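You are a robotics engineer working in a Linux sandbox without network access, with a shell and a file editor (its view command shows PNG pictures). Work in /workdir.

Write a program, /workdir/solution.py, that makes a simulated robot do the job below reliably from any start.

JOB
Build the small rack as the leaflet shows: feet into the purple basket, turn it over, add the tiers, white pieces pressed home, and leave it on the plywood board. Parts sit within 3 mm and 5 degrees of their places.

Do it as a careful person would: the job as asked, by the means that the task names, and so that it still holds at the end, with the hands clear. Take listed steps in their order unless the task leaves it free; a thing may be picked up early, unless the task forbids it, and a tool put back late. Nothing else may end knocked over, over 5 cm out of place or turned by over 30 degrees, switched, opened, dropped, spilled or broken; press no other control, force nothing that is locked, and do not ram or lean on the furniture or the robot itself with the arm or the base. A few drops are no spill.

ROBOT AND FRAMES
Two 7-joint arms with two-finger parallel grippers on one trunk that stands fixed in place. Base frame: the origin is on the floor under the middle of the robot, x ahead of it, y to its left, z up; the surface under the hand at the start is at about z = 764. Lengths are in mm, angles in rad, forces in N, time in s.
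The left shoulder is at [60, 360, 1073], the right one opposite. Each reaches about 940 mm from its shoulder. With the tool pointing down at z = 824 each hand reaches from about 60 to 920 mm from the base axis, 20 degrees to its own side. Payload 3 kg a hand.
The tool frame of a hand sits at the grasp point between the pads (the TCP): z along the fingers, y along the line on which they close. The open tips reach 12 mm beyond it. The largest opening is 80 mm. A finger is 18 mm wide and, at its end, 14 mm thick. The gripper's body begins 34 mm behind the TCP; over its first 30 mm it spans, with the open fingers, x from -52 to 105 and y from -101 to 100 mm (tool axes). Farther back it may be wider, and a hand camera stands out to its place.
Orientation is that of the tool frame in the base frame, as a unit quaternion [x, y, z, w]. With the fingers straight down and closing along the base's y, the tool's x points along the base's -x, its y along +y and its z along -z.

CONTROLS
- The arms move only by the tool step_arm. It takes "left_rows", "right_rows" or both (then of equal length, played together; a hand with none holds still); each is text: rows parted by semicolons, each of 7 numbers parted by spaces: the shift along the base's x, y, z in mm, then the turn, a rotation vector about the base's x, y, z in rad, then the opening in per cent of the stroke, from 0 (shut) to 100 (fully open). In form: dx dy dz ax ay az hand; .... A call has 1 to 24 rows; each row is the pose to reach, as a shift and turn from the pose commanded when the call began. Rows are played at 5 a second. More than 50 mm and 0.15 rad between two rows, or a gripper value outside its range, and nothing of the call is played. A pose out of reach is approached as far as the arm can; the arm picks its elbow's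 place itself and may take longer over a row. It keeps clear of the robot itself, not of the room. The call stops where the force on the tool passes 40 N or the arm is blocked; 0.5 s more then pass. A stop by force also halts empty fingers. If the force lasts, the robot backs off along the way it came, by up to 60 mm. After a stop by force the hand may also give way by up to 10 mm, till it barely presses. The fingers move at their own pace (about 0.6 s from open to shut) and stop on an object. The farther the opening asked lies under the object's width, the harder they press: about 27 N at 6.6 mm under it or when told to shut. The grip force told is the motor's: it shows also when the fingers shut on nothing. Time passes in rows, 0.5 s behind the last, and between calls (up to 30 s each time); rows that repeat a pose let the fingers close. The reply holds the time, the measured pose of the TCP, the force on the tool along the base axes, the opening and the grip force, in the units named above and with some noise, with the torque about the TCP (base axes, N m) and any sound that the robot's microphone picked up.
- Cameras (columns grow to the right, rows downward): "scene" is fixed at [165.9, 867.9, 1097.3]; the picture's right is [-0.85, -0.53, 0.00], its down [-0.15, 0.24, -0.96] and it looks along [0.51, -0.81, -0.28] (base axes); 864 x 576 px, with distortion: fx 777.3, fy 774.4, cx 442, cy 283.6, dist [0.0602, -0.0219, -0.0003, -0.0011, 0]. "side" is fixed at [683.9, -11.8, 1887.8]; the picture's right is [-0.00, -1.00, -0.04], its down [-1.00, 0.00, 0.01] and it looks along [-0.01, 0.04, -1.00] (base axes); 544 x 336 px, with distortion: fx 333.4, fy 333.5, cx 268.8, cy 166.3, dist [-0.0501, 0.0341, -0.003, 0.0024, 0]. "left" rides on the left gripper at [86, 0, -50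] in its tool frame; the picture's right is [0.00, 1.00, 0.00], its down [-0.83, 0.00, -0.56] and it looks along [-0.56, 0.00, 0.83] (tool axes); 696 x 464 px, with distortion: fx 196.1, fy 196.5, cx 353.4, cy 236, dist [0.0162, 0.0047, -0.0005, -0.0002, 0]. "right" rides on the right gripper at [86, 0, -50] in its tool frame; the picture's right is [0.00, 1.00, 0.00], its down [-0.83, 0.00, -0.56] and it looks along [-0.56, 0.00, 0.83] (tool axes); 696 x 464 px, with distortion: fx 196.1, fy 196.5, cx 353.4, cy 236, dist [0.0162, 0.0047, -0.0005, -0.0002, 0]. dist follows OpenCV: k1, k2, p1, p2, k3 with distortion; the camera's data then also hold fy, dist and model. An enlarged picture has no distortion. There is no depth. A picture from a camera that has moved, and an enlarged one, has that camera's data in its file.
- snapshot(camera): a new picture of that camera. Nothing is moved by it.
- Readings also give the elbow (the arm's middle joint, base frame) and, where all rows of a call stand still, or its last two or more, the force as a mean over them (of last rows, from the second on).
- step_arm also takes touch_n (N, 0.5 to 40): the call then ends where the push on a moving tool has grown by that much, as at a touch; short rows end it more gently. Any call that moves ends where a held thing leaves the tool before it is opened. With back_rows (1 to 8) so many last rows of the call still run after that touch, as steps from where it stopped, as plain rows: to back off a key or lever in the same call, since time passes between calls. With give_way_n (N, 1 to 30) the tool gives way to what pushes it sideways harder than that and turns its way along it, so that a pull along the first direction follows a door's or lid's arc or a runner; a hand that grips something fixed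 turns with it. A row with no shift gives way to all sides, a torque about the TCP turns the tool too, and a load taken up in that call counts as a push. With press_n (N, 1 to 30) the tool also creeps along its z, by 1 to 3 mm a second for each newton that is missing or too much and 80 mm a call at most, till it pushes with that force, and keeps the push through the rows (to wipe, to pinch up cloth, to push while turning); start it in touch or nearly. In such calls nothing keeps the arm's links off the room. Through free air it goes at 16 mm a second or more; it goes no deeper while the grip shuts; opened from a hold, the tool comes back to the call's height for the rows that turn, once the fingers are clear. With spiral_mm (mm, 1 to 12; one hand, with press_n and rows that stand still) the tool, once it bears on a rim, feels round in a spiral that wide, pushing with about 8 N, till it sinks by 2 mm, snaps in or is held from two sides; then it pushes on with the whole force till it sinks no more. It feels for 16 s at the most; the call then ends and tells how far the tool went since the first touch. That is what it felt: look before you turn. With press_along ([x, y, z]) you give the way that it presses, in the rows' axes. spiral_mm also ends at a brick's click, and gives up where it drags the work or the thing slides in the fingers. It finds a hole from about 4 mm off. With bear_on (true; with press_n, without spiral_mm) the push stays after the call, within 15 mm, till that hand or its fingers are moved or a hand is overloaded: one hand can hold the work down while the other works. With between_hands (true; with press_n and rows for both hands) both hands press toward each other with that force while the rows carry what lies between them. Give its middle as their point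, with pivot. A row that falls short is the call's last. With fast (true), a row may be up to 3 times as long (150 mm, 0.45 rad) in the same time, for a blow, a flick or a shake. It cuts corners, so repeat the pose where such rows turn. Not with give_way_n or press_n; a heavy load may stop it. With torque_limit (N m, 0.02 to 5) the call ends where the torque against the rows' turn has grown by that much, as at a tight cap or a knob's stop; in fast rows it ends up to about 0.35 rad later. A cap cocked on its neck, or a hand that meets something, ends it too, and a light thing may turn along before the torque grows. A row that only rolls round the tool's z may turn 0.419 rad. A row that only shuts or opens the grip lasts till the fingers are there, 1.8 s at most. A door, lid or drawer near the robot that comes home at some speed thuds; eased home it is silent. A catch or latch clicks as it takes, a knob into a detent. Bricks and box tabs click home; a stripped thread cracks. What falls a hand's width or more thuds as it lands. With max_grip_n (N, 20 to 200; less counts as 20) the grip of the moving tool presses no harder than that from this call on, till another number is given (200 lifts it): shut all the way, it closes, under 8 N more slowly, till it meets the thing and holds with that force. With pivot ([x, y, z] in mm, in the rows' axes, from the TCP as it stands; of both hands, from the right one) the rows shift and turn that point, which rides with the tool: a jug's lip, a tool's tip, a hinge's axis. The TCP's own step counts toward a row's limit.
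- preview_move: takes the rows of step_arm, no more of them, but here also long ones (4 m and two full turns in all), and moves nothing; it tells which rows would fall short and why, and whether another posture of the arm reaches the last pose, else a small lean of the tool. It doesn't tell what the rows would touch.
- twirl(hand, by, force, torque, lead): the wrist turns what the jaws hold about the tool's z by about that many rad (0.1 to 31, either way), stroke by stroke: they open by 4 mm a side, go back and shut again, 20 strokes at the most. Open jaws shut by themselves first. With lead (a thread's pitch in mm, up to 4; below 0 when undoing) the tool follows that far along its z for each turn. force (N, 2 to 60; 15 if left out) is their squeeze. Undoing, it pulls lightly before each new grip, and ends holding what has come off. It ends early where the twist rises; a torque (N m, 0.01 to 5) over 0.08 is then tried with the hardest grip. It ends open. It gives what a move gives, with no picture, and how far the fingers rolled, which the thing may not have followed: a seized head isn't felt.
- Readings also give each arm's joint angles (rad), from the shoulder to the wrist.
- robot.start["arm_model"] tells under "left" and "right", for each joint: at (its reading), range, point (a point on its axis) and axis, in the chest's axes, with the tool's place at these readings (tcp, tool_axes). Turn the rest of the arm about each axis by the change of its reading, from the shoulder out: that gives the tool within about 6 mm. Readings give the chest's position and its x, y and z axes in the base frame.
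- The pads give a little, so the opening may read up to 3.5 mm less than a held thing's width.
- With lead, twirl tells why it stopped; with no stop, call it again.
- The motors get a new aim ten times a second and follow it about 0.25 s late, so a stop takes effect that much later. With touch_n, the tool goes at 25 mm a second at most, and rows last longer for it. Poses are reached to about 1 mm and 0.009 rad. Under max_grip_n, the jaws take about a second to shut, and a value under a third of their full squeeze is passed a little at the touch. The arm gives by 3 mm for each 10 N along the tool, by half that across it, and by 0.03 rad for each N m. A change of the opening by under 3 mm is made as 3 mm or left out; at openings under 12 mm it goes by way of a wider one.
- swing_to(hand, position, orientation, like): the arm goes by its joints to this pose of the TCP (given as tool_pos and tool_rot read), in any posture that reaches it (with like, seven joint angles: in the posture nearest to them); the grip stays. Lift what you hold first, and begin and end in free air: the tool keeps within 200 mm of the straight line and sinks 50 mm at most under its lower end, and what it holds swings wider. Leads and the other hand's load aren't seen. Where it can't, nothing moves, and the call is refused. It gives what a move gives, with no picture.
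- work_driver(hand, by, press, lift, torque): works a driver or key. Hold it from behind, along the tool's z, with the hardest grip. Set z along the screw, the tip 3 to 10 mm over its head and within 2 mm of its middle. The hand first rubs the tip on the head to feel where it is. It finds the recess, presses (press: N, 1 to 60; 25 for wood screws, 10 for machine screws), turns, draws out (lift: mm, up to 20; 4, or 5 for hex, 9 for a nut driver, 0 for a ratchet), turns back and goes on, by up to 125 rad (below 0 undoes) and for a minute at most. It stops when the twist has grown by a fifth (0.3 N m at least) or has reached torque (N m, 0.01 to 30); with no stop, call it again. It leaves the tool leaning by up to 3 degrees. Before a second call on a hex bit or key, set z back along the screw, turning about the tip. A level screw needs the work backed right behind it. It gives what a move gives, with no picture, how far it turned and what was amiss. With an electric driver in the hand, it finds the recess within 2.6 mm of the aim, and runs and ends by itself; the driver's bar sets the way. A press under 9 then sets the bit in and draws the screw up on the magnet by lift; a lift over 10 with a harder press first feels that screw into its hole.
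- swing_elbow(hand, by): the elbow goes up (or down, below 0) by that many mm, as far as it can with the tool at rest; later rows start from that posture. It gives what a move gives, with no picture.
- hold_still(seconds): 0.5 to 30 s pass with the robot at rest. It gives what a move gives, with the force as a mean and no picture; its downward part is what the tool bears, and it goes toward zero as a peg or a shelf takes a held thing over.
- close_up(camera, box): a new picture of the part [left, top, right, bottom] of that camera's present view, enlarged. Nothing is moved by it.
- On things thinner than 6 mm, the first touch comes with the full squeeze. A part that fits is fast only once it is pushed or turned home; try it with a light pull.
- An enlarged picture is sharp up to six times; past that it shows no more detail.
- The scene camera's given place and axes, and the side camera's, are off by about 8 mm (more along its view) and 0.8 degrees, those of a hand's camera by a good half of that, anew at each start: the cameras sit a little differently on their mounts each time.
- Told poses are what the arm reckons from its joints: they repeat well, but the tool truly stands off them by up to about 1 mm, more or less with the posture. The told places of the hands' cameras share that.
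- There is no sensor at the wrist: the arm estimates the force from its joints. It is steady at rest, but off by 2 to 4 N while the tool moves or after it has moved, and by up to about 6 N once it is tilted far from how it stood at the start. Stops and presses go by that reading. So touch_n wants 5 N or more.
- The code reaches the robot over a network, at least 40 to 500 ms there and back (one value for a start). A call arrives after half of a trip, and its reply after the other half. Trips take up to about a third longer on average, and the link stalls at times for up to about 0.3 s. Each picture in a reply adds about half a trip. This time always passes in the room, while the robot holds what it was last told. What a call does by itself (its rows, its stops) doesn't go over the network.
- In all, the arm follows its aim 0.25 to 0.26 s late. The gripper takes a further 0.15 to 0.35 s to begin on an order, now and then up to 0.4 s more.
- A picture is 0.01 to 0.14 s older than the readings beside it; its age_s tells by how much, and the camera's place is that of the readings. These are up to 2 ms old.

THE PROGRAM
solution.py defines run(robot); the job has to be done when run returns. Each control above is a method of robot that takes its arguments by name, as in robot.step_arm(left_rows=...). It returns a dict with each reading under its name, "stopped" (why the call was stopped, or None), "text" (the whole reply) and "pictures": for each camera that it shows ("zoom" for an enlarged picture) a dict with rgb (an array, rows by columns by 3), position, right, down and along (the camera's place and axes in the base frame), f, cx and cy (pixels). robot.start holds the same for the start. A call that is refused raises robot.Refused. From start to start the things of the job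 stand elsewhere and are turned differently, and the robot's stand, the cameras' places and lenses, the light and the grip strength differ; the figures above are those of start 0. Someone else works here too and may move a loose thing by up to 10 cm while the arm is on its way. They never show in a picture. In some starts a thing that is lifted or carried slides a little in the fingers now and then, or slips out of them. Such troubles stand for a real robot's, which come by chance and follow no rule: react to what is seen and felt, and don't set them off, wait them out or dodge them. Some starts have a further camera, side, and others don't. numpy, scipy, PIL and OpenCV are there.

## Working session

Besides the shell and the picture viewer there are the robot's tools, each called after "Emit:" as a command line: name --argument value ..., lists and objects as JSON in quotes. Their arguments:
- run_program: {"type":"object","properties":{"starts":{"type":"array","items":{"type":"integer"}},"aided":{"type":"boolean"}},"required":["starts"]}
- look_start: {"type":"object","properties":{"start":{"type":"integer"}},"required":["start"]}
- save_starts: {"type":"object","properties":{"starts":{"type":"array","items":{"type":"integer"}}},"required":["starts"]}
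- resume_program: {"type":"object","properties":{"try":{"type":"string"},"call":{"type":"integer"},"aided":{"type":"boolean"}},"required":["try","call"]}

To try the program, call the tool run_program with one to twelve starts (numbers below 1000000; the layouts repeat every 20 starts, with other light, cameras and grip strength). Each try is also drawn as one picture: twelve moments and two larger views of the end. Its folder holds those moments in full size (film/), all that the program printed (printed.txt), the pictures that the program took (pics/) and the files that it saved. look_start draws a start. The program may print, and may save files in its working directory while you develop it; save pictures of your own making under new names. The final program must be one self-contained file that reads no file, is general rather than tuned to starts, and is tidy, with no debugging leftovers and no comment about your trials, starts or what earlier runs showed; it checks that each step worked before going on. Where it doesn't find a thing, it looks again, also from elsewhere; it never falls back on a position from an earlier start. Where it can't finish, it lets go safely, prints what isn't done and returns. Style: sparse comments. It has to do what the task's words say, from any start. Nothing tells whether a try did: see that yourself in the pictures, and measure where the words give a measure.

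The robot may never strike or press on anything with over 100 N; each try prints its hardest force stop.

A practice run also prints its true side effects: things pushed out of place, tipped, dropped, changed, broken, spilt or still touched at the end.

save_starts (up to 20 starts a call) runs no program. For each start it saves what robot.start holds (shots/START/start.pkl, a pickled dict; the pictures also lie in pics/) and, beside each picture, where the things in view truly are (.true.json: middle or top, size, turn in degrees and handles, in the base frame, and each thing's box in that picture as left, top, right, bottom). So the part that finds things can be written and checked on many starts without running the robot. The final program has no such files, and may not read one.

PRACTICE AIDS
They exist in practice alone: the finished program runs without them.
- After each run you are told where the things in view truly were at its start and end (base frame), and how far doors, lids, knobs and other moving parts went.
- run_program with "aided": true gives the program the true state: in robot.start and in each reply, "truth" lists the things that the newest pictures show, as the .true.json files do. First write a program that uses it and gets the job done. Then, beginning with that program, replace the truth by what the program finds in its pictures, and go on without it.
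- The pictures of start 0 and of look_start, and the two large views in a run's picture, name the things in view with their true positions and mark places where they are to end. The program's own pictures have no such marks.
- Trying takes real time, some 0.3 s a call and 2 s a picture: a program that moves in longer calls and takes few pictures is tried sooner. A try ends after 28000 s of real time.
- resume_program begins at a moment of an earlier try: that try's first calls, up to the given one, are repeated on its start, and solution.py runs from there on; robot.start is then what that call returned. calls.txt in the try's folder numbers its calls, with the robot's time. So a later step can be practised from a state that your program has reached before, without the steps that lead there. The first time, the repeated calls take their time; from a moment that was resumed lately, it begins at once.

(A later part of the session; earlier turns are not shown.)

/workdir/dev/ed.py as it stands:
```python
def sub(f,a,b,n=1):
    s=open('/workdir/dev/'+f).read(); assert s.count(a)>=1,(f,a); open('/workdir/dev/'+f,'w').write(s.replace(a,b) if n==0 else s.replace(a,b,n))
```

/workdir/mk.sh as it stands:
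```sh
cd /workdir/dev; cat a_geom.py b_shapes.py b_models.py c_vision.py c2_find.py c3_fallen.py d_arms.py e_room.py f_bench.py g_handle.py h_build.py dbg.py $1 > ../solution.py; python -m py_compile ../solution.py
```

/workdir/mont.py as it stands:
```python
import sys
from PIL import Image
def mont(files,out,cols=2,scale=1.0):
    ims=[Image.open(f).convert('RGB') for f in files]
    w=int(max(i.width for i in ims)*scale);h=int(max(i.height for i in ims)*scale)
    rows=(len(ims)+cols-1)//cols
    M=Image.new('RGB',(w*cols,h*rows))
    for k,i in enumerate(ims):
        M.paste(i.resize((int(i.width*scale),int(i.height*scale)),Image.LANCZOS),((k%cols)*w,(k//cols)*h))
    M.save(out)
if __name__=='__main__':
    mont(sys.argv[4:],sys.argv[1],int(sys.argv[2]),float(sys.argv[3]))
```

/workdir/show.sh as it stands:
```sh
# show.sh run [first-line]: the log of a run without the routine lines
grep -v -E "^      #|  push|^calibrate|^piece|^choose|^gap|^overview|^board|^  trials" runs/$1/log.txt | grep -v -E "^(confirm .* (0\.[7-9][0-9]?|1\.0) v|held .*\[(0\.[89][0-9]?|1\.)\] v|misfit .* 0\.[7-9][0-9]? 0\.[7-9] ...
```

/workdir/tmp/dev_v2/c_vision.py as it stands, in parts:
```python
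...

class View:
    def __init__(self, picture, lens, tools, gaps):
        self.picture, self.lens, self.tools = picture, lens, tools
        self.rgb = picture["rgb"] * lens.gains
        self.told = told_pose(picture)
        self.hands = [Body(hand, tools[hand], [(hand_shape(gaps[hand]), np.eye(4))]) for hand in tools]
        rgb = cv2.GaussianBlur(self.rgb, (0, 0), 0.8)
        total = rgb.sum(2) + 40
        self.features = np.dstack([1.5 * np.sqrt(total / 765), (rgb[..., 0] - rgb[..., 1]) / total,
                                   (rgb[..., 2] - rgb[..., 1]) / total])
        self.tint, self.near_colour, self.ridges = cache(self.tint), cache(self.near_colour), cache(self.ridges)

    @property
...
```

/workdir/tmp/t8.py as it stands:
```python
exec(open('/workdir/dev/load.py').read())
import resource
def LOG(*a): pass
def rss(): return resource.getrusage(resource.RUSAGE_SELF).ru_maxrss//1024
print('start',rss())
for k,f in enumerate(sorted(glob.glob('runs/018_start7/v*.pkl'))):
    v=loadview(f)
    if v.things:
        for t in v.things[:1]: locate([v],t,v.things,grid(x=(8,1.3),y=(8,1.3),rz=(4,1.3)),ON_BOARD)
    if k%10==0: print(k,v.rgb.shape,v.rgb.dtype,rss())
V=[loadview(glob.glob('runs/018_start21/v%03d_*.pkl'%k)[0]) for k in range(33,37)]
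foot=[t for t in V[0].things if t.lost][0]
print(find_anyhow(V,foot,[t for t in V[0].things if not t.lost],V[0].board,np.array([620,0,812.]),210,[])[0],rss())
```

```bash
cd /workdir; python - <<'E'
exec(open('dev/ed.py').read())
sub('c_vision.py','''class View:
''','''def remembered(method):
    def recall(self, *arguments):
        if (method, arguments) not in self.memory:
            self.memory[method, arguments] = method(self, *arguments)
        return self.memory[method, arguments]
    return recall


class View:
''')
sub('c_vision.py','''        self.tint, self.near_colour, self.ridges = cache(self.tint), cache(self.near_colour), cache(self.ridges)
''','''        self.memory = {}
''')
for m in ('tint','near_colour','ridges'): sub('c_vision.py','    def %s(self'%m,'    @remembered\n    def %s(self'%m)
E
python tmp/t8.py; for s in 1 13 30; do echo == $s; sh show.sh 018_start$s | grep -v -E "^(SEAT|spot|review|PICK .* 30 [23][0-9]\.)" | head -42; done
```

```text
start 99
0 (576, 864, 3) float32 125
10 (460, 696, 3) float32 144
20 (460, 696, 3) float32 148
30 (460, 696, 3) float32 156
40 (460, 696, 3) float32 173
50 (460, 696, 3) float32 173
0.8831168831168831 301
== 1
HAND OVER left purple [585.2 18.7 960.0 | 173.0 11.6 -81.8] [615.6 -26.2 1061.1 | 138.6 -75.7 132.4] [0.0 55.5 -8.0 | -180.0 0.0 -171.0] 215.4
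set down row 7 (right hand): touch
INJECT drop side [501.6 -20.3 888.8 | -0.0 -0.2 -0.7]
TROUBLE the right hand holds nothing heard: snap
DROPPED side [501.8 -19.2 889.2 | 0.1 -0.1 -0.6] heard: snap
sight side [553.7 -67.1 804.8 | -5.9 10.2 -39.7] 0.89 v048_right
sight side [554.2 -66.6 804.2 | -5.7 10.1 -39.4] 0.9 v052_right
PICK left side [520.9 -6.9 880.5 | 92.5 38.7 13.0] [-52.0 0.0 88.3 | -90.0 0.0 180.0] (9, 20.0, False) 33 59.4 386.1
HAND OVER left side [525.3 154.6 992.8 | -170.4 -39.7 -92.4] [533.3 56.0 995.0 | -81.8 1.6 -129.7] [-52.0 -8.5 -10.3 | 90.0 90.0 0.0] 420.9
held side [-0.4 -0.4 -1.2 | -0.2 0.0 -0.3] [0.77 0.61 0.77 0.77] v058_right
held side [-0.0 -0.1 -0.4 | -0.2 0.3 -0.1] [0.69 0.51 0.69 0.7 ] v059_right
HAND OVER right side [535.0 50.5 983.2 | -76.7 -0.9 -136.0] [558.8 138.1 1011.6 | 14.3 -43.8 88.7] [0.0 0.0 68.5 | 0.0 0.0 180.0] 459.9
PICK left pink [554.4 385.0 810.1 | 89.8 0.3 8.9] [0.0 -55.5 -8.0 | 180.0 0.0 171.0] (16, 0.0, True) 40 32.47 547.3
PICK right blue [441.3 -165.7 810.5 | 90.2 -0.1 -9.0] [0.0 55.5 -8.0 | -180.0 0.0 -171.0] (16, 0.0, True) 40 22.5 691.6
INJECT drop blue [505.6 -135.5 1087.0 | 90.2 -0.2 0.1]
TROUBLE the right hand holds nothing heard: snapheard: thud
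DROPPED blue [505.7 -135.6 1086.6 | 90.2 -0.2 0.1] heard: snapheard: thud
sight blue [479.0 -143.5 817.9 | 104.7 0.1 -0.3] 0.92 v082_right
sight blue [478.9 -143.2 818.6 | 104.7 0.0 -0.1] 0.96 v086_right
PICK left blue [425.2 -157.3 810.6 | -75.3 0.0 9.0] [0.0 55.5 -8.0 | 0.0 0.0 171.0] (16, 0.0, True) 40 28.87 760.5
INJECT drop handle [501.6 150.8 1093.7 | 0.5 0.2 0.4]
TROUBLE the left hand holds nothing heard: thud
DROPPED handle [501.8 150.9 1093.8 | 0.5 0.2 0.4] heard: thud
sight handle [513.8 197.3 780.7 | -0.3 0.3 -91.2] 0.93 v096_left
sight handle [513.6 197.5 782.3 | -0.3 0.3 -93.9] 0.89 v100_left
TROUBLE no hand can get at the handle part heard: snap
sight handle [513.5 197.2 781.9 | -0.3 0.1 -95.5] 0.92 v109_left
sight handle [513.8 197.5 782.3 | -0.2 0.0 -94.3] 0.87 v113_left
TROUBLE no hand can get at the handle part heard: snap
sight handle [513.4 197.1 781.7 | -0.3 0.3 -94.2] 0.93 v117_left
sight handle [514.0 197.6 780.8 | -0.2 -0.4 -93.9] 0.88 v121_left
TROUBLE no hand can get at the handle part heard: snap
sight handle [513.8 197.1 781.8 | -0.3 0.2 -95.5] 0.93 v125_left
sight handle [513.7 197.5 781.5 | 179.7 0.0 94.0] 0.88 v129_left
TROUBLE no hand can get at the handle part heard: snap
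sight handle [513.4 197.3 782.2 | -0.3 0.2 -97.0] 0.93 v133_left
sight handle [513.8 197.5 781.5 | -0.2 -0.2 -93.8] 0.88 v137_left
TROUBLE no hand can get at the handle part heard: snap
sight handle [513.7 197.3 782.2 | -0.3 0.0 -96.6] 0.93 v141_left
sight handle [513.6 197.7 781.9 | -0.3 0.2 -93.3] 0.87 v145_left
TROUBLE no hand can get at the handle part heard: snap
sight handle [513.6 197.1 781.6 | 179.8 0.3 95.4] 0.93 v149_left
== 13
HAND OVER left purple [595.0 19.5 956.6 | -172.9 -11.8 -81.8] [564.3 -26.2 1057.8 | 42.1 -75.8 -133.1] [0.0 -55.5 -8.0 | 180.0 0.0 171.0] 236.3
INJECT drop purple [637.9 1.0 940.1 | 103.5 52.3 -172.2]
TROUBLE the left hand holds nothing heard: snapheard: thud
DROPPED purple [637.9 1.1 939.6 | 103.5 52.2 -172.1] heard: snapheard: thud
sight purple [642.9 13.1 796.6 | -78.6 -4.7 163.9] 0.88 v038_left
sight purple [643.0 13.5 796.6 | -78.6 -4.6 163.8] 0.81 v042_left
held purple [-0.4 -2.3 -0.5 | 0.6 -0.1 -2.5] [0.58 0.41 0.56 0.56] v047_left
HAND OVER left purple [625.4 20.6 973.9 | 178.2 3.1 -78.9] [659.5 -33.4 1072.5 | 112.3 -80.7 150.8] [0.0 -55.5 -8.0 | 0.0 0.0 -171.0] 345.2
held purple [-0.5 0.4 -0.2 | -0.1 0.8 0.5] [0.79 0.79 0.8  0.81] v048_right
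  unwound right
set down row 6 (right hand): touch
PICK left pink [492.1 385.7 810.0 | -89.8 0.1 8.8] [0.0 55.5 -8.0 | 0.0 0.0 171.0] (16, 0.0, True) 40 28.79 546.5
INJECT drop pink [573.5 263.0 991.6 | 90.3 0.0 0.2]
TROUBLE the left hand holds nothing heard: snapheard: thud
DROPPED pink [573.5 263.0 991.5 | 90.3 0.0 0.2] heard: snapheard: thud
sight pink [553.0 297.0 817.8 | 80.7 -0.1 -0.4] 0.92 v063_left
sight pink [552.8 297.1 818.3 | 80.6 -0.0 -0.1] 0.95 v067_left
PICK left pink [498.0 306.1 810.3 | 80.6 0.0 -9.0] [0.0 55.5 -8.0 | -180.0 0.0 -171.0] (16, 0.0, True) 40 27.01 604.5
INJECT drop side [550.2 151.9 991.4 | 0.5 -0.2 -0.1]
TROUBLE the left hand holds nothing heard: thud
DROPPED side [550.2 151.9 991.4 | 0.6 -0.2 -0.1] heard: thud
sight side [415.0 229.6 788.8 | -176.0 -24.6 -95.5] 0.24 v077_left
sight side [762.4 217.5 838.5 | 85.0 -6.9 151.4] 0.39 v081_left
sight side [907.5 70.2 807.8 | -150.9 5.4 48.1] 0.33 v085_left
sight side [846.7 459.8 804.4 | 173.0 21.1 117.3] 0.35 v089_left
sight side [548.1 -319.4 840.5 | 179.8 -7.7 175.4] 0.17 v093_right
TROUBLE the side part was not found again heard: thud
sight side [584.9 164.6 857.3 | 174.7 -0.3 169.6] 0.83 v097_left
sight side [586.2 178.0 784.9 | -5.5 0.2 9.9] 0.85 v101_left
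TROUBLE no hand can get at the side part heard: snap
sight side [584.5 165.0 856.9 | -5.1 0.2 -170.1] 0.82 v110_left
sight side [585.9 177.8 784.3 | -5.4 0.2 9.4] 0.87 v114_left
TROUBLE no hand can get at the side part heard: snap
sight side [585.6 177.9 783.6 | 174.7 -0.1 -9.9] 0.83 v118_left
sight side [585.8 177.8 784.2 | -5.5 0.2 9.3] 0.86 v122_left
TROUBLE no hand can get at the side part heard: snap
sight side [584.7 165.3 857.2 | -5.3 0.4 -170.3] 0.84 v126_left
sight side [585.9 177.9 785.0 | -5.5 0.2 9.3] 0.86 v130_left
TROUBLE no hand can get at the side part heard: snap
sight side [584.8 165.2 857.0 | 174.7 -0.3 170.1] 0.85 v134_left
sight side [586.0 177.9 784.3 | -5.5 0.1 9.4] 0.88 v138_left
TROUBLE no hand can get at the side part heard: snap
== 30
PICK left foot [813.1 35.6 822.3 | 0.3 -21.1 -0.7] [-0.8 0.0 36.0 | 180.0 21.0 180.0] (6, 12.6, True) 30 55.81 157.5
INJECT drop foot [763.4 256.8 852.7 | -0.3 -0.1 -0.4]
TROUBLE the left hand holds nothing heard: snap
DROPPED foot [763.5 258.3 852.9 | -0.2 0.0 -0.3] heard: snap
sight foot [842.4 195.7 803.0 | 32.8 26.3 -80.3] 0.92 v033_left
sight foot [842.5 196.0 802.4 | 32.8 26.2 -79.7] 0.92 v037_left
PICK left foot [813.0 196.7 829.1 | 27.7 -3.3 9.3] [-33.8 -10.0 18.6 | 150.0 0.0 90.0] (30.7, 18.0, False) 46.7 96.95 213.1
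held foot [0.3 -0.1 -0.5 | -0.1 0.1 0.5] [0.68 0.5  0.68 0.69] v042_left
HAND OVER left foot [713.0 41.1 1007.8 | 122.4 48.2 -139.4] [728.2 -40.0 1031.2 | 179.1 -25.6 115.8] [52.0 0.0 22.5 | -180.0 90.0 0.0] 244.0
HAND OVER right foot [702.5 -13.8 1058.2 | -102.1 30.8 -170.5] [722.4 26.0 1008.1 | 59.9 57.9 164.6] [-14.0 0.0 34.0 | 180.0 0.0 180.0] 283.7
HAND OVER left purple [735.2 17.3 970.7 | 172.9 11.8 -82.0] [765.7 -27.1 1071.1 | 136.9 -75.8 134.2] [0.0 55.5 -8.0 | -180.0 0.0 -171.0] 373.3
INJECT drop purple [742.4 104.6 879.3 | 84.8 30.1 177.9]
TROUBLE the left hand holds nothing heard: snap
DROPPED purple [742.5 104.6 879.1 | 84.7 30.2 177.4] heard: snap
sight purple [740.2 141.2 778.7 | 83.3 4.0 179.3] 0.94 v052_left
sight purple [740.1 141.6 778.7 | 83.3 3.9 179.6] 0.93 v056_left
HAND OVER left purple [736.0 118.9 969.9 | 173.0 12.0 -80.9] [765.9 73.1 1070.4 | 141.5 -75.9 129.9] [0.0 55.5 -8.0 | -180.0 0.0 -171.0] 448.4
  unwound right
set down row 7 (right hand): touch
PICK right side [816.0 -144.0 853.7 | 0.0 -13.9 -0.1] [0.5 0.0 70.0 | 180.0 14.0 180.0] (6, 8.4, True) 30 44.48 583.9
INJECT drop side [662.1 89.2 889.7 | -1.0 0.0 -0.7]
TROUBLE the right hand holds nothing heard: snap
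DROPPED side [661.3 89.9 890.4 | -0.9 0.0 -0.6] heard: snap
sight side [710.3 15.9 825.4 | 5.5 11.5 -118.7] 0.94 v072_left
sight side [710.3 16.5 825.8 | 5.5 11.6 -118.7] 0.86 v076_left
PICK left side [663.2 5.2 850.6 | -81.7 -13.4 -11.9] [-52.0 -9.7 -12.9 | -90.0 -75.0 0.0] (9, 24.0, False) 33 64.51 666.6
held side [1.5 -0.4 -0.2 | -0.2 -8.1 -1.5] [0.8 0.8 0.8 0.8] v081_left
HAND OVER left side [759.9 161.5 993.0 | -116.7 -69.6 -132.0] [703.5 82.7 1035.6 | -166.6 19.6 141.3] [13.7 -0.0 69.2 | 0.0 7.0 180.0] 697.6
PICK left pink [592.4 485.2 808.5 | -90.2 -0.2 9.2] [0.0 55.5 -8.0 | 0.0 0.0 171.0] (16, 0.0, True) 40 36.56 778.6
INJECT drop pink [727.3 174.8 998.7 | 89.6 0.4 0.3]
TROUBLE the left hand holds nothing heard: snap
DROPPED pink [727.3 175.1 998.7 | 89.6 0.4 0.3] heard: snap
sight pink [650.2 172.9 899.9 | -69.9 34.0 37.1] 0.92 v089_left
sight pink [650.1 173.1 900.0 | -69.9 34.0 37.1] 0.94 v093_left
PICK left pink [700.7 175.2 924.2 | -79.5 16.0 24.0] [-0.7 55.8 -6.1 | -176.7 19.7 -170.4] (16, 12.0, True) 40 47.27 856.8
PICK left side [816.0 564.1 853.7 | 0.1 -14.0 -0.3] [0.5 0.0 70.0 | 180.0 14.0 180.0] (6, 8.4, True) 30 44.3 925.7
PICK right side [815.5 -83.9 854.6 | 0.2 -21.0 -0.2] [0.5 0.0 70.7 | 180.0 21.0 180.0] (6, 12.6, True) 30 50.8 974.1
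PICK left blue [591.6 -66.2 810.7 | -89.9 -0.2 9.2] [0.0 55.5 -8.0 | 0.0 0.0 171.0] (16, 0.0, True) 40 32.44 1038.2
PICK right handle [814.8 -24.2 828.5 | 0.4 -28.2 -0.5] [1.0 0.0 42.1 | 180.0 28.0 180.0] (6, 16.8, True) 30 59.41 1148.4
end 1223.6 2731
```

```bash
cd /workdir; grep -H "Trouble" runs/00*/printed.txt runs/01[0-5]*/printed.txt | cut -c6-130 | sort | uniq -c | head -40; for f in runs/012_start{24,25,26,29,32,33,34,36} runs/011_start{21,22,23,30}; do echo $f $(grep -h "^held" $f/log.txt | awk '{gsub(/\[/,"");  if ($2!="purple" && $3*$3+$4*$4+$5*$5>6) printf "%s(%s %s %s) ",$2,$3,$4,$5}') $(grep -h -B1 TROUBLE $f/log.txt | grep -v "^  " | cut -c1-60 | tr '\n' ' '); done
```

```text
      1 010_start21/printed.txt:    raise Trouble("the %s part is not where it was" % thing.name)
      1 010_start21/printed.txt:<run_path>.Trouble: the pink part is not where it was
      2 011_start23/printed.txt:Trouble: the pink part did not go into its place
      4 012_start24/printed.txt:Trouble: the handle part is not home
      5 012_start25/printed.txt:Trouble: the foot part is not seen in its place
      1 012_start29/printed.txt:Trouble: the right arm fell short
      1 012_start32/printed.txt:Trouble: the blue part is not where it was
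      1 012_start33/printed.txt:Trouble: the blue part is not where it was
      2 012_start33/printed.txt:Trouble: the handle part is not home
      1 012_start34/printed.txt:Trouble: stopped in row 4 (right hand): the held thing left the tool; the commanded pose is now the m
      1 012_start36/printed.txt:Trouble: the foot part is not seen in its place
      8 014_start30/printed.txt:Trouble: no hand can get at the blue part
      1 014_start30/printed.txt:Trouble: the blue part is not seen in its place
      3 014_start30/printed.txt:Trouble: the blue part was not found again
      1 014_start30/printed.txt:Trouble: the left arm fell short
      1 015_start36/printed.txt:Trouble: the purple part was not made out in the hand
runs/012_start24 misfit handle [0.3 0.5 3.8 | -0.2 0.8 0.2] 0.76 0.93 v069_le TROUBLE the handle part is not home -- misfit handle [0.2 0.3 2.2 | -0.2 0.3 0.1] 0.8 0.95 v076_lef TROUBLE the handle part is not home -- misfit handle [0.2 0.2 3.1 | -0.1 0.6 -0.0] 0.81 0.93 v083_l TROUBLE the handle part is not home -- misfit handle [0.3 0.2 4.9 | -0.1 1.4 -0.1] 0.79 0.93 v090_l TROUBLE the handle part is not home
runs/012_start25 misfit foot [-2.9 0.9 13.1 | 0.5 -2.7 0.3] 0.34 0.57 v034_le TROUBLE the foot part is not seen in its place heard: snap -- misfit foot [3.9 -3.3 -1.7 | 0.1 -1.4 -4.6] 0.34 0.53 v039_l TROUBLE the foot part is not seen in its place heard: snap misfit foot [4.5 -3.8 -1.6 | 0.3 -2.5 -5.6] 0.38 0.54 v044_l TROUBLE the foot part is not seen in its place heard: snap misfit foot [4.0 -3.3 -1.9 | 0.1 -2.2 -4.5] 0.39 0.54 v049_l TROUBLE the foot part is not seen in its place heard: snap misfit foot [3.8 -3.7 -1.8 | 0.3 -2.2 -5.2] 0.34 0.54 v054_l TROUBLE the foot part is not seen in its place heard: snap
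runs/012_start26
runs/012_start29 TROUBLE the right arm fell short heard: snap
runs/012_start32 handle(0.3 0.3 -6.8) confirm blue [606.2 -73.7 817.1 | 90.7 -0.2 -0.2] 0.29 v060_ TROUBLE the blue part is not where it was heard: snap
runs/012_start33 confirm blue [544.1 -167.4 818.7 | 89.6 0.2 -0.1] 0.49 v060_ TROUBLE the blue part is not where it was heard: snap -- misfit handle [0.1 0.1 2.1 | -0.2 0.4 -0.0] 0.84 0.93 v076_l TROUBLE the handle part is not home -- misfit handle [0.0 0.2 2.1 | -0.2 0.5 0.3] 0.84 0.94 v083_le TROUBLE the handle part is not home
runs/012_start34 handle(-0.5 0.8 -4.4) TROUBLE stopped in row 4 (right hand): the held thing left t
runs/012_start36 misfit foot [1.3 -4.0 -1.1 | -0.3 0.3 -1.6] 0.43 0.42 v030_l TROUBLE the foot part is not seen in its place heard: snap
runs/011_start21
runs/011_start22
runs/011_start23 TROUBLE the pink part did not go into its place -- TROUBLE the pink part did not go into its place
runs/011_start30
```

```bash
cd /workdir; grep -h -B2 "^set down" runs/01[568]*/log.txt | grep "^      #" | cut -c1-100 | head -12; python mont.py tmp/m.png 2 0.8 runs/018_start1/v102_left_sight.jpg runs/018_start13/v103_left_sight.jpg
```

```text
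      #120 t219 r p[449. 168. 846.] e[ 0.1 -0.4  0.3] a[-0.1  0.4 -0.2] F[1. 0. 1.] gap9.0 st549 w[-
      #121 t221 r p[449. 168. 838.] e[0.6 0.1 6.4] a[-0.1  0.3 -0.2] F[ 0. -1. -0.] gap9.0 st550 w[-
      #122 t199 r p[392. 216. 842.] e[ 0.1 -0.1  0.1] a[0.2 0.1 0.3] F[-2.  1. -0.] gap9.0 st567 w[-
      #123 t201 r p[392. 217. 837.] e[0.3 0.6 8.3] a[0.7 0.1 0.3] F[-3. -0.  1.] gap9.0 st566 w[-15.
      #122 t255 r p[604. 176. 843.] e[-0.3 -0.6 -0.5] a[0.2 0.2 0.1] F[1. 1. 0.] gap9.2 st653 w[-10.
      #123 t258 r p[604. 176. 836.] e[-0.1 -0.   6.4] a[-0.  -0.1  0.1] F[-0.  1.  2.] gap9.2 st653 
      #113 t232 l p[649. 233. 853.] e[ 0.3  0.1 -0.2] a[-0.3  0.2 -0.2] F[-0. -1. -0.] gap4.9 st516 
      #114 t235 l p[650. 233. 834.] e[ 0.7 -0.1  6.4] a[-0.1  0.2 -0.2] F[-0. -0. -0.] gap4.9 st517 
      #156 t332 r p[592.  68. 843.] e[ 0.3 -0.2 -0.3] a[ 0.   0.3 -0. ] F[-1. -0. -0.] gap9.2 st572 
      #157 t334 r p[592.  68. 836.] e[0.7 0.6 6.4] a[ 0.   0.1 -0. ] F[-1. -1.  1.] gap9.2 st573 w[-
      #148 t284 r p[553.  20. 844.] e[-0.  -0.2 -0.8] a[-0.3  0.3  0.3] F[-3. -2.  2.] gap9.1 st509 
      #149 t286 r p[553.  21. 838.] e[0.2 0.3 7.1] a[-0.2  0.1  0.3] F[-1. -2.  1.] gap9.1 st509 w[-
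```

View /workdir/tmp/m.png

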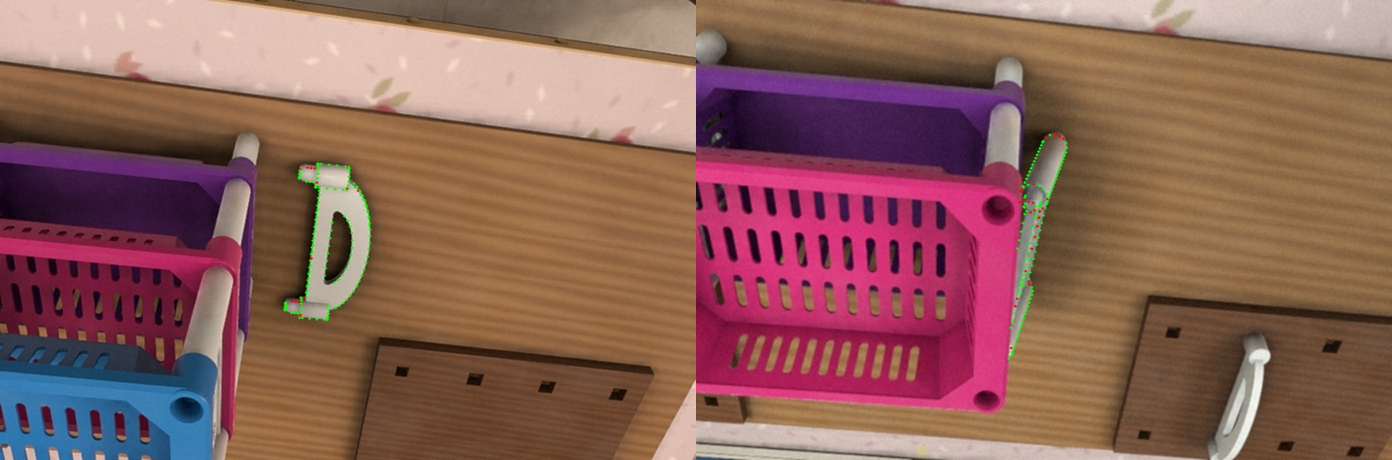

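```bash
cd /workdir; cat mk.sh; wc -l dev/*.py; ls runs | tail -20
```

```text
cd /workdir/dev; cat a_geom.py b_shapes.py b_models.py c_vision.py c2_find.py c3_fallen.py d_arms.py e_room.py f_bench.py g_handle.py h_build.py dbg.py $1 > ../solution.py; python -m py_compile ../solution.py
   118 dev/a_geom.py
   176 dev/b_models.py
   103 dev/b_shapes.py
   131 dev/c2_find.py
   108 dev/c3_fallen.py
   240 dev/c_vision.py
   164 dev/d_arms.py
    41 dev/dbg.py
    36 dev/dry.py
    77 dev/e_room.py
     2 dev/ed.py
   313 dev/f_bench.py
   260 dev/g_handle.py
   247 dev/h_build.py
    31 dev/inject.py
    26 dev/load.py
    19 dev/mock.py
     7 dev/sheet.py
  2099 total
013_start1
013_start13
013_start2
014_start25
014_start30
015_start24
015_start27
015_start30
015_start36
016_start0
016_start1
016_start13
016_start2
017_start2
018_start1
018_start13
018_start21
018_start22
018_start30
018_start7
```

```bash
cd /workdir; cat dev/g_handle.py
```

```text
# ---------------------------------------------------------------- taking, passing on and putting down

STANCE = BOSS + POST["foot"]
HANDOVER, LEAST_GAP = 200.0, 18.0
Way = namedtuple("Way", "cost hand grip opening")


def possible(option):
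    return option[0] < np.inf


def cheapest(options, default=None):
    return min(filter(possible, options), key=first, default=default)


@cache
def hand_tree(opening):
    return cKDTree(hand_points(opening))


def hands_apart(giving, taking):
    """The least gap between two hands at these grips on one thing, and as either of them backs off."""
    between, gap = inv(giving.T) @ taking.T, 60.0
    tree, points = hand_tree(giving.width + 16), hand_tree(taking.width + 24).data
    for T in (between, between @ shift(z=-50), shift(z=50) @ between):
        if gap > LEAST_GAP:
            gap = min(gap, tree.query(apply(T, points), distance_upper_bound=gap)[0].min())
    return gap


class Handler(Bench):
    def __init__(self, robot):
        super().__init__(robot)
        self.attempt, self.failed = [], []

    def effort(self, hand, T, rise=0.0, clearance=None):
        """How awkward this tool pose is, with room to rise from it; infinite where it can't be taken."""
        strain = max(self.arms.strain(hand, shift(z=z) @ T) for z in {0.0, rise})
        failures = sum(hand == other and np.less(apart(T, F), (12, 20)).all() for other, F in self.failed)
        if strain == np.inf or failures > 1 or (clearance and clearance(T) < 3):
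            return np.inf
        return strain + 30 * failures

    def placing(self, thing, target):
        """Function that tells the effort of bringing the thing to the target by a grip, and which way round."""
        relief = self.relief(6, thing)

        def best(hand, grip):
            clearance, turns = self.clearance(hand, relief, HOUSING_POINTS), (np.eye(4), HALF_TURN) * grip.seats
            return cheapest([(self.effort(hand, target @ T @ grip.T, 50, clearance), T) for T in turns], (np.inf, None))
        return best

    def ways_to_take(self, thing):
        """Each way in which a hand can get at the thing from above."""
        own, ground, relief = thing.cloud(), Relief(self.ground, [], 0), self.relief(6)
        near = np.vstack([body.cloud() for body in self.besides(thing)] + [np.zeros((0, 3))])
        near = near[np.linalg.norm(near[:, :2] - thing.middle()[:2], axis=1) < 300]
        ways = []
        for grip in thing.grips():
            T = thing.T @ grip.T
            if lean(T @ DOWN) > 50:
                continue
            around, itself = apply(inv(T), near), apply(inv(T), own)
            for spare in (24, 16, 9) if not in_the_way(around, grip.width, 0, 2.5) else ():
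                opening = min(grip.width + spare, 80)
                if not (in_the_way(around, opening, spare / 8, 2.5) or in_the_way(itself, opening, 1, 3)
                        or ground.clearance(apply(T, hand_points(opening))) < 1.5):
                    for hand in HANDS:
                        effort = self.effort(hand, T, 110, self.clearance(hand, relief, -TOOL_LENGTH * EZ + ARM_GIRTH))
                        ways.append(Way(grip.cost + effort + 24 - spare + 0.2 * lean(T @ DOWN), hand, grip, opening))
                    break
        return list(filter(possible, ways))

    def meeting_pose(self, giver, between, load):
        """The effort and the giver's tool pose at which the hands best meet with this relative pose."""
        taker, relief = OTHER[giver], self.relief(16)
        hubs = apply(between, -TOOL_LENGTH * EZ) + TOOL_LENGTH * EZ
        facing = pose(R=Rotation.align_vectors(-SIDE[giver] * EY, unit(hubs))[0].as_matrix())
        stops = [(giver, np.eye(4)), (taker, between), (taker, between @ shift(z=-130)), (giver, shift(z=-90))]

        def effort(W):
            total = 0.0
            for hand, T in stops:
                total += self.effort(hand, W @ T) / 2 if total < np.inf else 0
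            middle = apply(W, load.mean(0))
            leverage, off_board = np.linalg.norm(middle[:2] - W[:2, 3]), abs(middle[0] - self.board[0, 3])
            return total + 0.1 * W[2, 3] + 0.35 * leverage + 0.2 * off_board

        def lifted(W):
            heights = [self.clearance(hand, relief, hand_points(60))(W @ T) for hand, T in stops]
            return shift(z=max(0.0, HEADROOM + 10 - min(heights + [relief.clearance(apply(W, load))]))) @ W

        turns = [turn("z", yaw) @ turn("x", pitch) @ turn("y", roll) @ facing @ pose(-load.mean(0))
                 for yaw, pitch, roll in product((0, -20, 20), (0, -20, 20), range(0, 360, 30))]
        spots = [shift(self.board[0, 3] - back, self.board[1, 3] - aside, self.level + 240)
                 for back in (20, 70, 130) for aside in (0, 100, 200)]
        turns.sort(key=lambda T: effort(shift(550, 50, self.level + 300) @ T))
        poses = [lifted(spot @ T) for spot in spots for T in turns[:6]]
        return cheapest([(effort(W), W) for W in poses], (np.inf, None))

    def handover(self, thing, ways, target):
        """The best of these ways to hold the thing for passing it on: effort, way, taker's grip, giver's pose."""
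        placing, cloud = self.placing(thing, target), apply(inv(thing.T), thing.cloud())
        grips = [grip for grip in thing.grips()
                 if not in_the_way(apply(inv(grip.T), cloud), min(grip.width + 24, 80), 1, 3)]
        final = {hand: [(grip.cost + placing(hand, grip)[0], grip) for grip in grips] for hand in HANDS}
        final = {hand: sorted(filter(possible, final[hand]), key=first) for hand in HANDS}

        def onward(hand):
            """Grips from which the other hand can take the thing in its turn."""
            lasts = final[OTHER[hand]][::3]
            return [(grip.cost + HANDOVER, grip) for grip in grips
                    if grip.width < 30 and any(hands_apart(grip, last) > 2 * LEAST_GAP for _, last in lasts)]

        for takers in (final.get, onward):
            takes, options = {hand: takers(OTHER[hand]) for hand in {way.hand for way in ways}}, []
            pairs = [(way.cost + cost, way, grip) for way in ways for cost, grip in takes[way.hand]]
            pairs = [(cost + 3 * max(0.0, 40 - gap), way, grip) for cost, way, grip in sorted(pairs, key=first)[:3000]
                     if (gap := hands_apart(way.grip, grip)) > LEAST_GAP]
            for cost, way, grip in sorted(pairs, key=first)[:16]:
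                back = inv(way.grip.T)
                effort, W = self.meeting_pose(way.hand, back @ grip.T, apply(back, lattice(*thing.bounds().T)))
                options.append((cost + effort, way, grip, W))
            if cheapest(options):
                return cheapest(options)
        return None

    def best_way(self, thing, target):
        ways, placing = self.ways_to_take(thing), self.placing(thing, target)
        option = (cheapest((way.cost + placing(way.hand, way.grip)[0], way) for way in ways)
                  or self.handover(thing, ways, target) or cheapest((way.cost, way) for way in ways))
        if not option:
            thing.lost = True
            raise Trouble("no hand can get at the %s part" % thing.name)
        return option[1]

    def close_in(self, hand, T):
        """Brings the open fingers round a thing, stopping at a touch, and shuts them."""
        self.arms.move(hand, T @ shift(z=-24), rest=0)
        stopped = self.arms.play(hand, T, step=6, touch_n=10)
        if stopped and apart(T, self.arms.tool(hand))[0] > 4:
            raise Trouble(stopped)
        self.arms.grip(hand)
        LOG("gap", self.arms.gap(hand))

    def pick(self, thing, way):
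        arms, hand, grip = self.arms, way.hand, way.grip
        LOG("PICK", hand, thing.name, show(thing.T @ grip.T @ DOWN), show(grip.T), grip[1:], way.opening, way.cost, arms.now["t"])
        self.attempt = [(hand, thing.T @ grip.T)]
        self.park(OTHER[hand])
        if arms.contortion(hand) > 1.6:
            self.park(hand)
        arms.opening[hand] = way.opening
        clearance = self.clearance(hand, self.relief(4))
        back = next((back for back in (42, 80, 120) if clearance(thing.T @ grip.T @ shift(z=-back)) > 0), 160)
        self.travel(hand, thing.T @ grip.T @ shift(z=-back))
        if back > 42:
            arms.move(hand, thing.T @ grip.T @ shift(z=-42), step=15)
        self.confirm(self.look(hand, thing), thing)
        self.close_in(hand, thing.T @ grip.T)
        thing.T, thing.hand, thing.grip = inv(arms.tool(hand)) @ thing.T, hand, grip
        arms.move(hand, shift(z=16) @ arms.aim[hand], step=6)
        if thing.fallen:
            arms.move(hand, shift(z=40) @ arms.aim[hand], step=15)
            self.confirm_held(self.look(hand, thing), thing)
        thing.fallen = thing.jammed = False

    def hand_over(self, thing, grip, meeting):
        arms, giver, taker = self.arms, thing.hand, OTHER[thing.hand]
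        LOG("HAND OVER", giver, thing.name, show(meeting), show(meeting @ thing.T @ grip.T), show(grip.T), arms.now["t"])
        self.attempt = [(giver, meeting), (taker, meeting @ thing.T @ grip.T)]
        self.park(taker)
        self.travel(giver, meeting)
        arms.opening[taker] = grip.width + 24
        self.travel(taker, thing.world(arms.tools()) @ grip.T @ shift(z=-130))
        self.confirm_held(self.look(taker, thing), thing)
        arms.move(taker, thing.world(arms.tools()) @ grip.T @ shift(z=-40), step=25)
        self.confirm_held(self.look(taker, thing), thing)
        self.close_in(taker, thing.world(arms.tools()) @ grip.T)
        opening = thing.grip.width + 16
        thing.T, thing.hand, thing.grip = inv(arms.tool(taker)) @ thing.world(arms.tools()), taker, grip
        arms.jaws(giver, opening)
        arms.move(giver, arms.aim[giver] @ shift(z=-90), step=25)
        self.park(giver)

    def let_go(self, thing):
        arms, hand = self.arms, thing.hand
        thing.T, thing.hand = arms.tool(hand) @ thing.T, None
        arms.jaws(hand, thing.grip.width + 13)
        arms.move(hand, arms.aim[hand] @ shift(z=-42), step=15)

    def room(self, thing):
        """Function that tells how wide the free band of board is around the thing at a pose."""
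        chart, outline = Relief.chart, lattice(*thing.bounds().T[:2], (0, 0))
        free = chart.fill(np.zeros(chart.shape, np.uint8), box(*BOARD, self.board), 1)
        free[self.relief(8, thing).heights > self.level + 4] = 0
        band = chart.cell * cv2.distanceTransform(free, cv2.DIST_L2, 3)
        return lambda T: sample(band, chart.cells(apply(T, outline))[None]).min()

    def free_spot(self, thing, hands):
        """A roomy place on the board, handy for these hands, as the thing's pose there."""
        room, others = self.room(thing), np.array([body.T[:2, 3] for body in self.besides(thing)] + [(0, 0)])

        def cost(T):
            stretch = max(self.arms.stretch(hand, pose(T[:3, 3] + 350 * EZ) @ DOWN) for hand in hands)
            return stretch - 20 * min(room(T), 22) - 1.5 * min(np.linalg.norm(others - T[:2, 3], axis=1).min(), 230)
        spots = lattice(*[(60 - size / 2, size / 2 - 60) for size in BOARD], (0, 0), pitch=10)
        return min((pose(spot) @ turn("z", 90) for spot in apply(self.board, spots)), key=cost)

    def set_down(self, thing, rest):
        """Lowers the held thing to this pose till it bears on the board, and lets go."""
        arms, hand = self.arms, thing.hand
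        self.attempt = [(hand, rest @ inv(thing.T))]
        self.travel(hand, shift(z=50) @ rest @ inv(thing.T))
        if not thing.lost:
            self.confirm_held(self.look(hand, thing), thing)
            arms.move(hand, shift(z=8) @ rest @ inv(thing.T), step=20)
        stopped = arms.play(hand, shift(z=-6) @ rest @ inv(thing.T), step=2, touch_n=5)
        LOG("set down", stopped, show(arms.tool(hand) @ thing.T))
        if stopped and SHORT in stopped:
            raise Trouble(stopped)
        self.let_go(thing)
        thing.T = rest

    def set_aside(self, thing):
        """Lays the held thing on a free spot, as low as it can lie in this grip."""
        hand, spot, options = thing.hand, self.free_spot(thing, [thing.hand]), []
        clearance = self.clearance(hand, self.relief(6), HOUSING_POINTS)
        self.park(OTHER[hand])
        for angles in product((0, -90, 90), range(-40, 41, 10), range(-20, 21, 10)):
            T = attitude(*angles)
            corners, middle = thing.corners({hand: T}), thing.middle({hand: T})
            T = shift(*spot[:2, 3] - middle[:2], self.level - corners[:, 2].min()) @ T
            options.append((self.effort(hand, T, 50, clearance) + 3 * (middle[2] - corners[:, 2].min()), T))
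        option = cheapest(options)
        if not option:
            raise Trouble("there is no place to put the %s part" % thing.name)
        LOG("SET ASIDE", thing.name, show(option[1] @ thing.T))
        self.set_down(thing, option[1] @ thing.T)
        thing.lost = True

    def recover(self):
        """Takes stock after a trouble: notes what has left the hands, and draws the empty ones back."""
        arms = self.arms
        self.failed += self.attempt
        arms.pause()
        for hand in HANDS:
            thing = self.load(hand)
            if thing and hand not in arms.gripping:
                thing.T, thing.hand, thing.lost = arms.tool(hand) @ thing.T, None, True
                LOG("DROPPED", thing.name, show(thing.T), arms.heard)
        for hand in HANDS:
            if not self.load(hand) and not self.parked(hand):
                arms.jaws(hand, max(arms.opening[hand], arms.gap(hand) + 12 * (hand in arms.gripping)))
                arms.play(hand, arms.aim[hand] @ shift(z=-45), step=15)
        for hand in HANDS:
            if arms.contortion(hand) > 2.4:
                self.park(hand)
```

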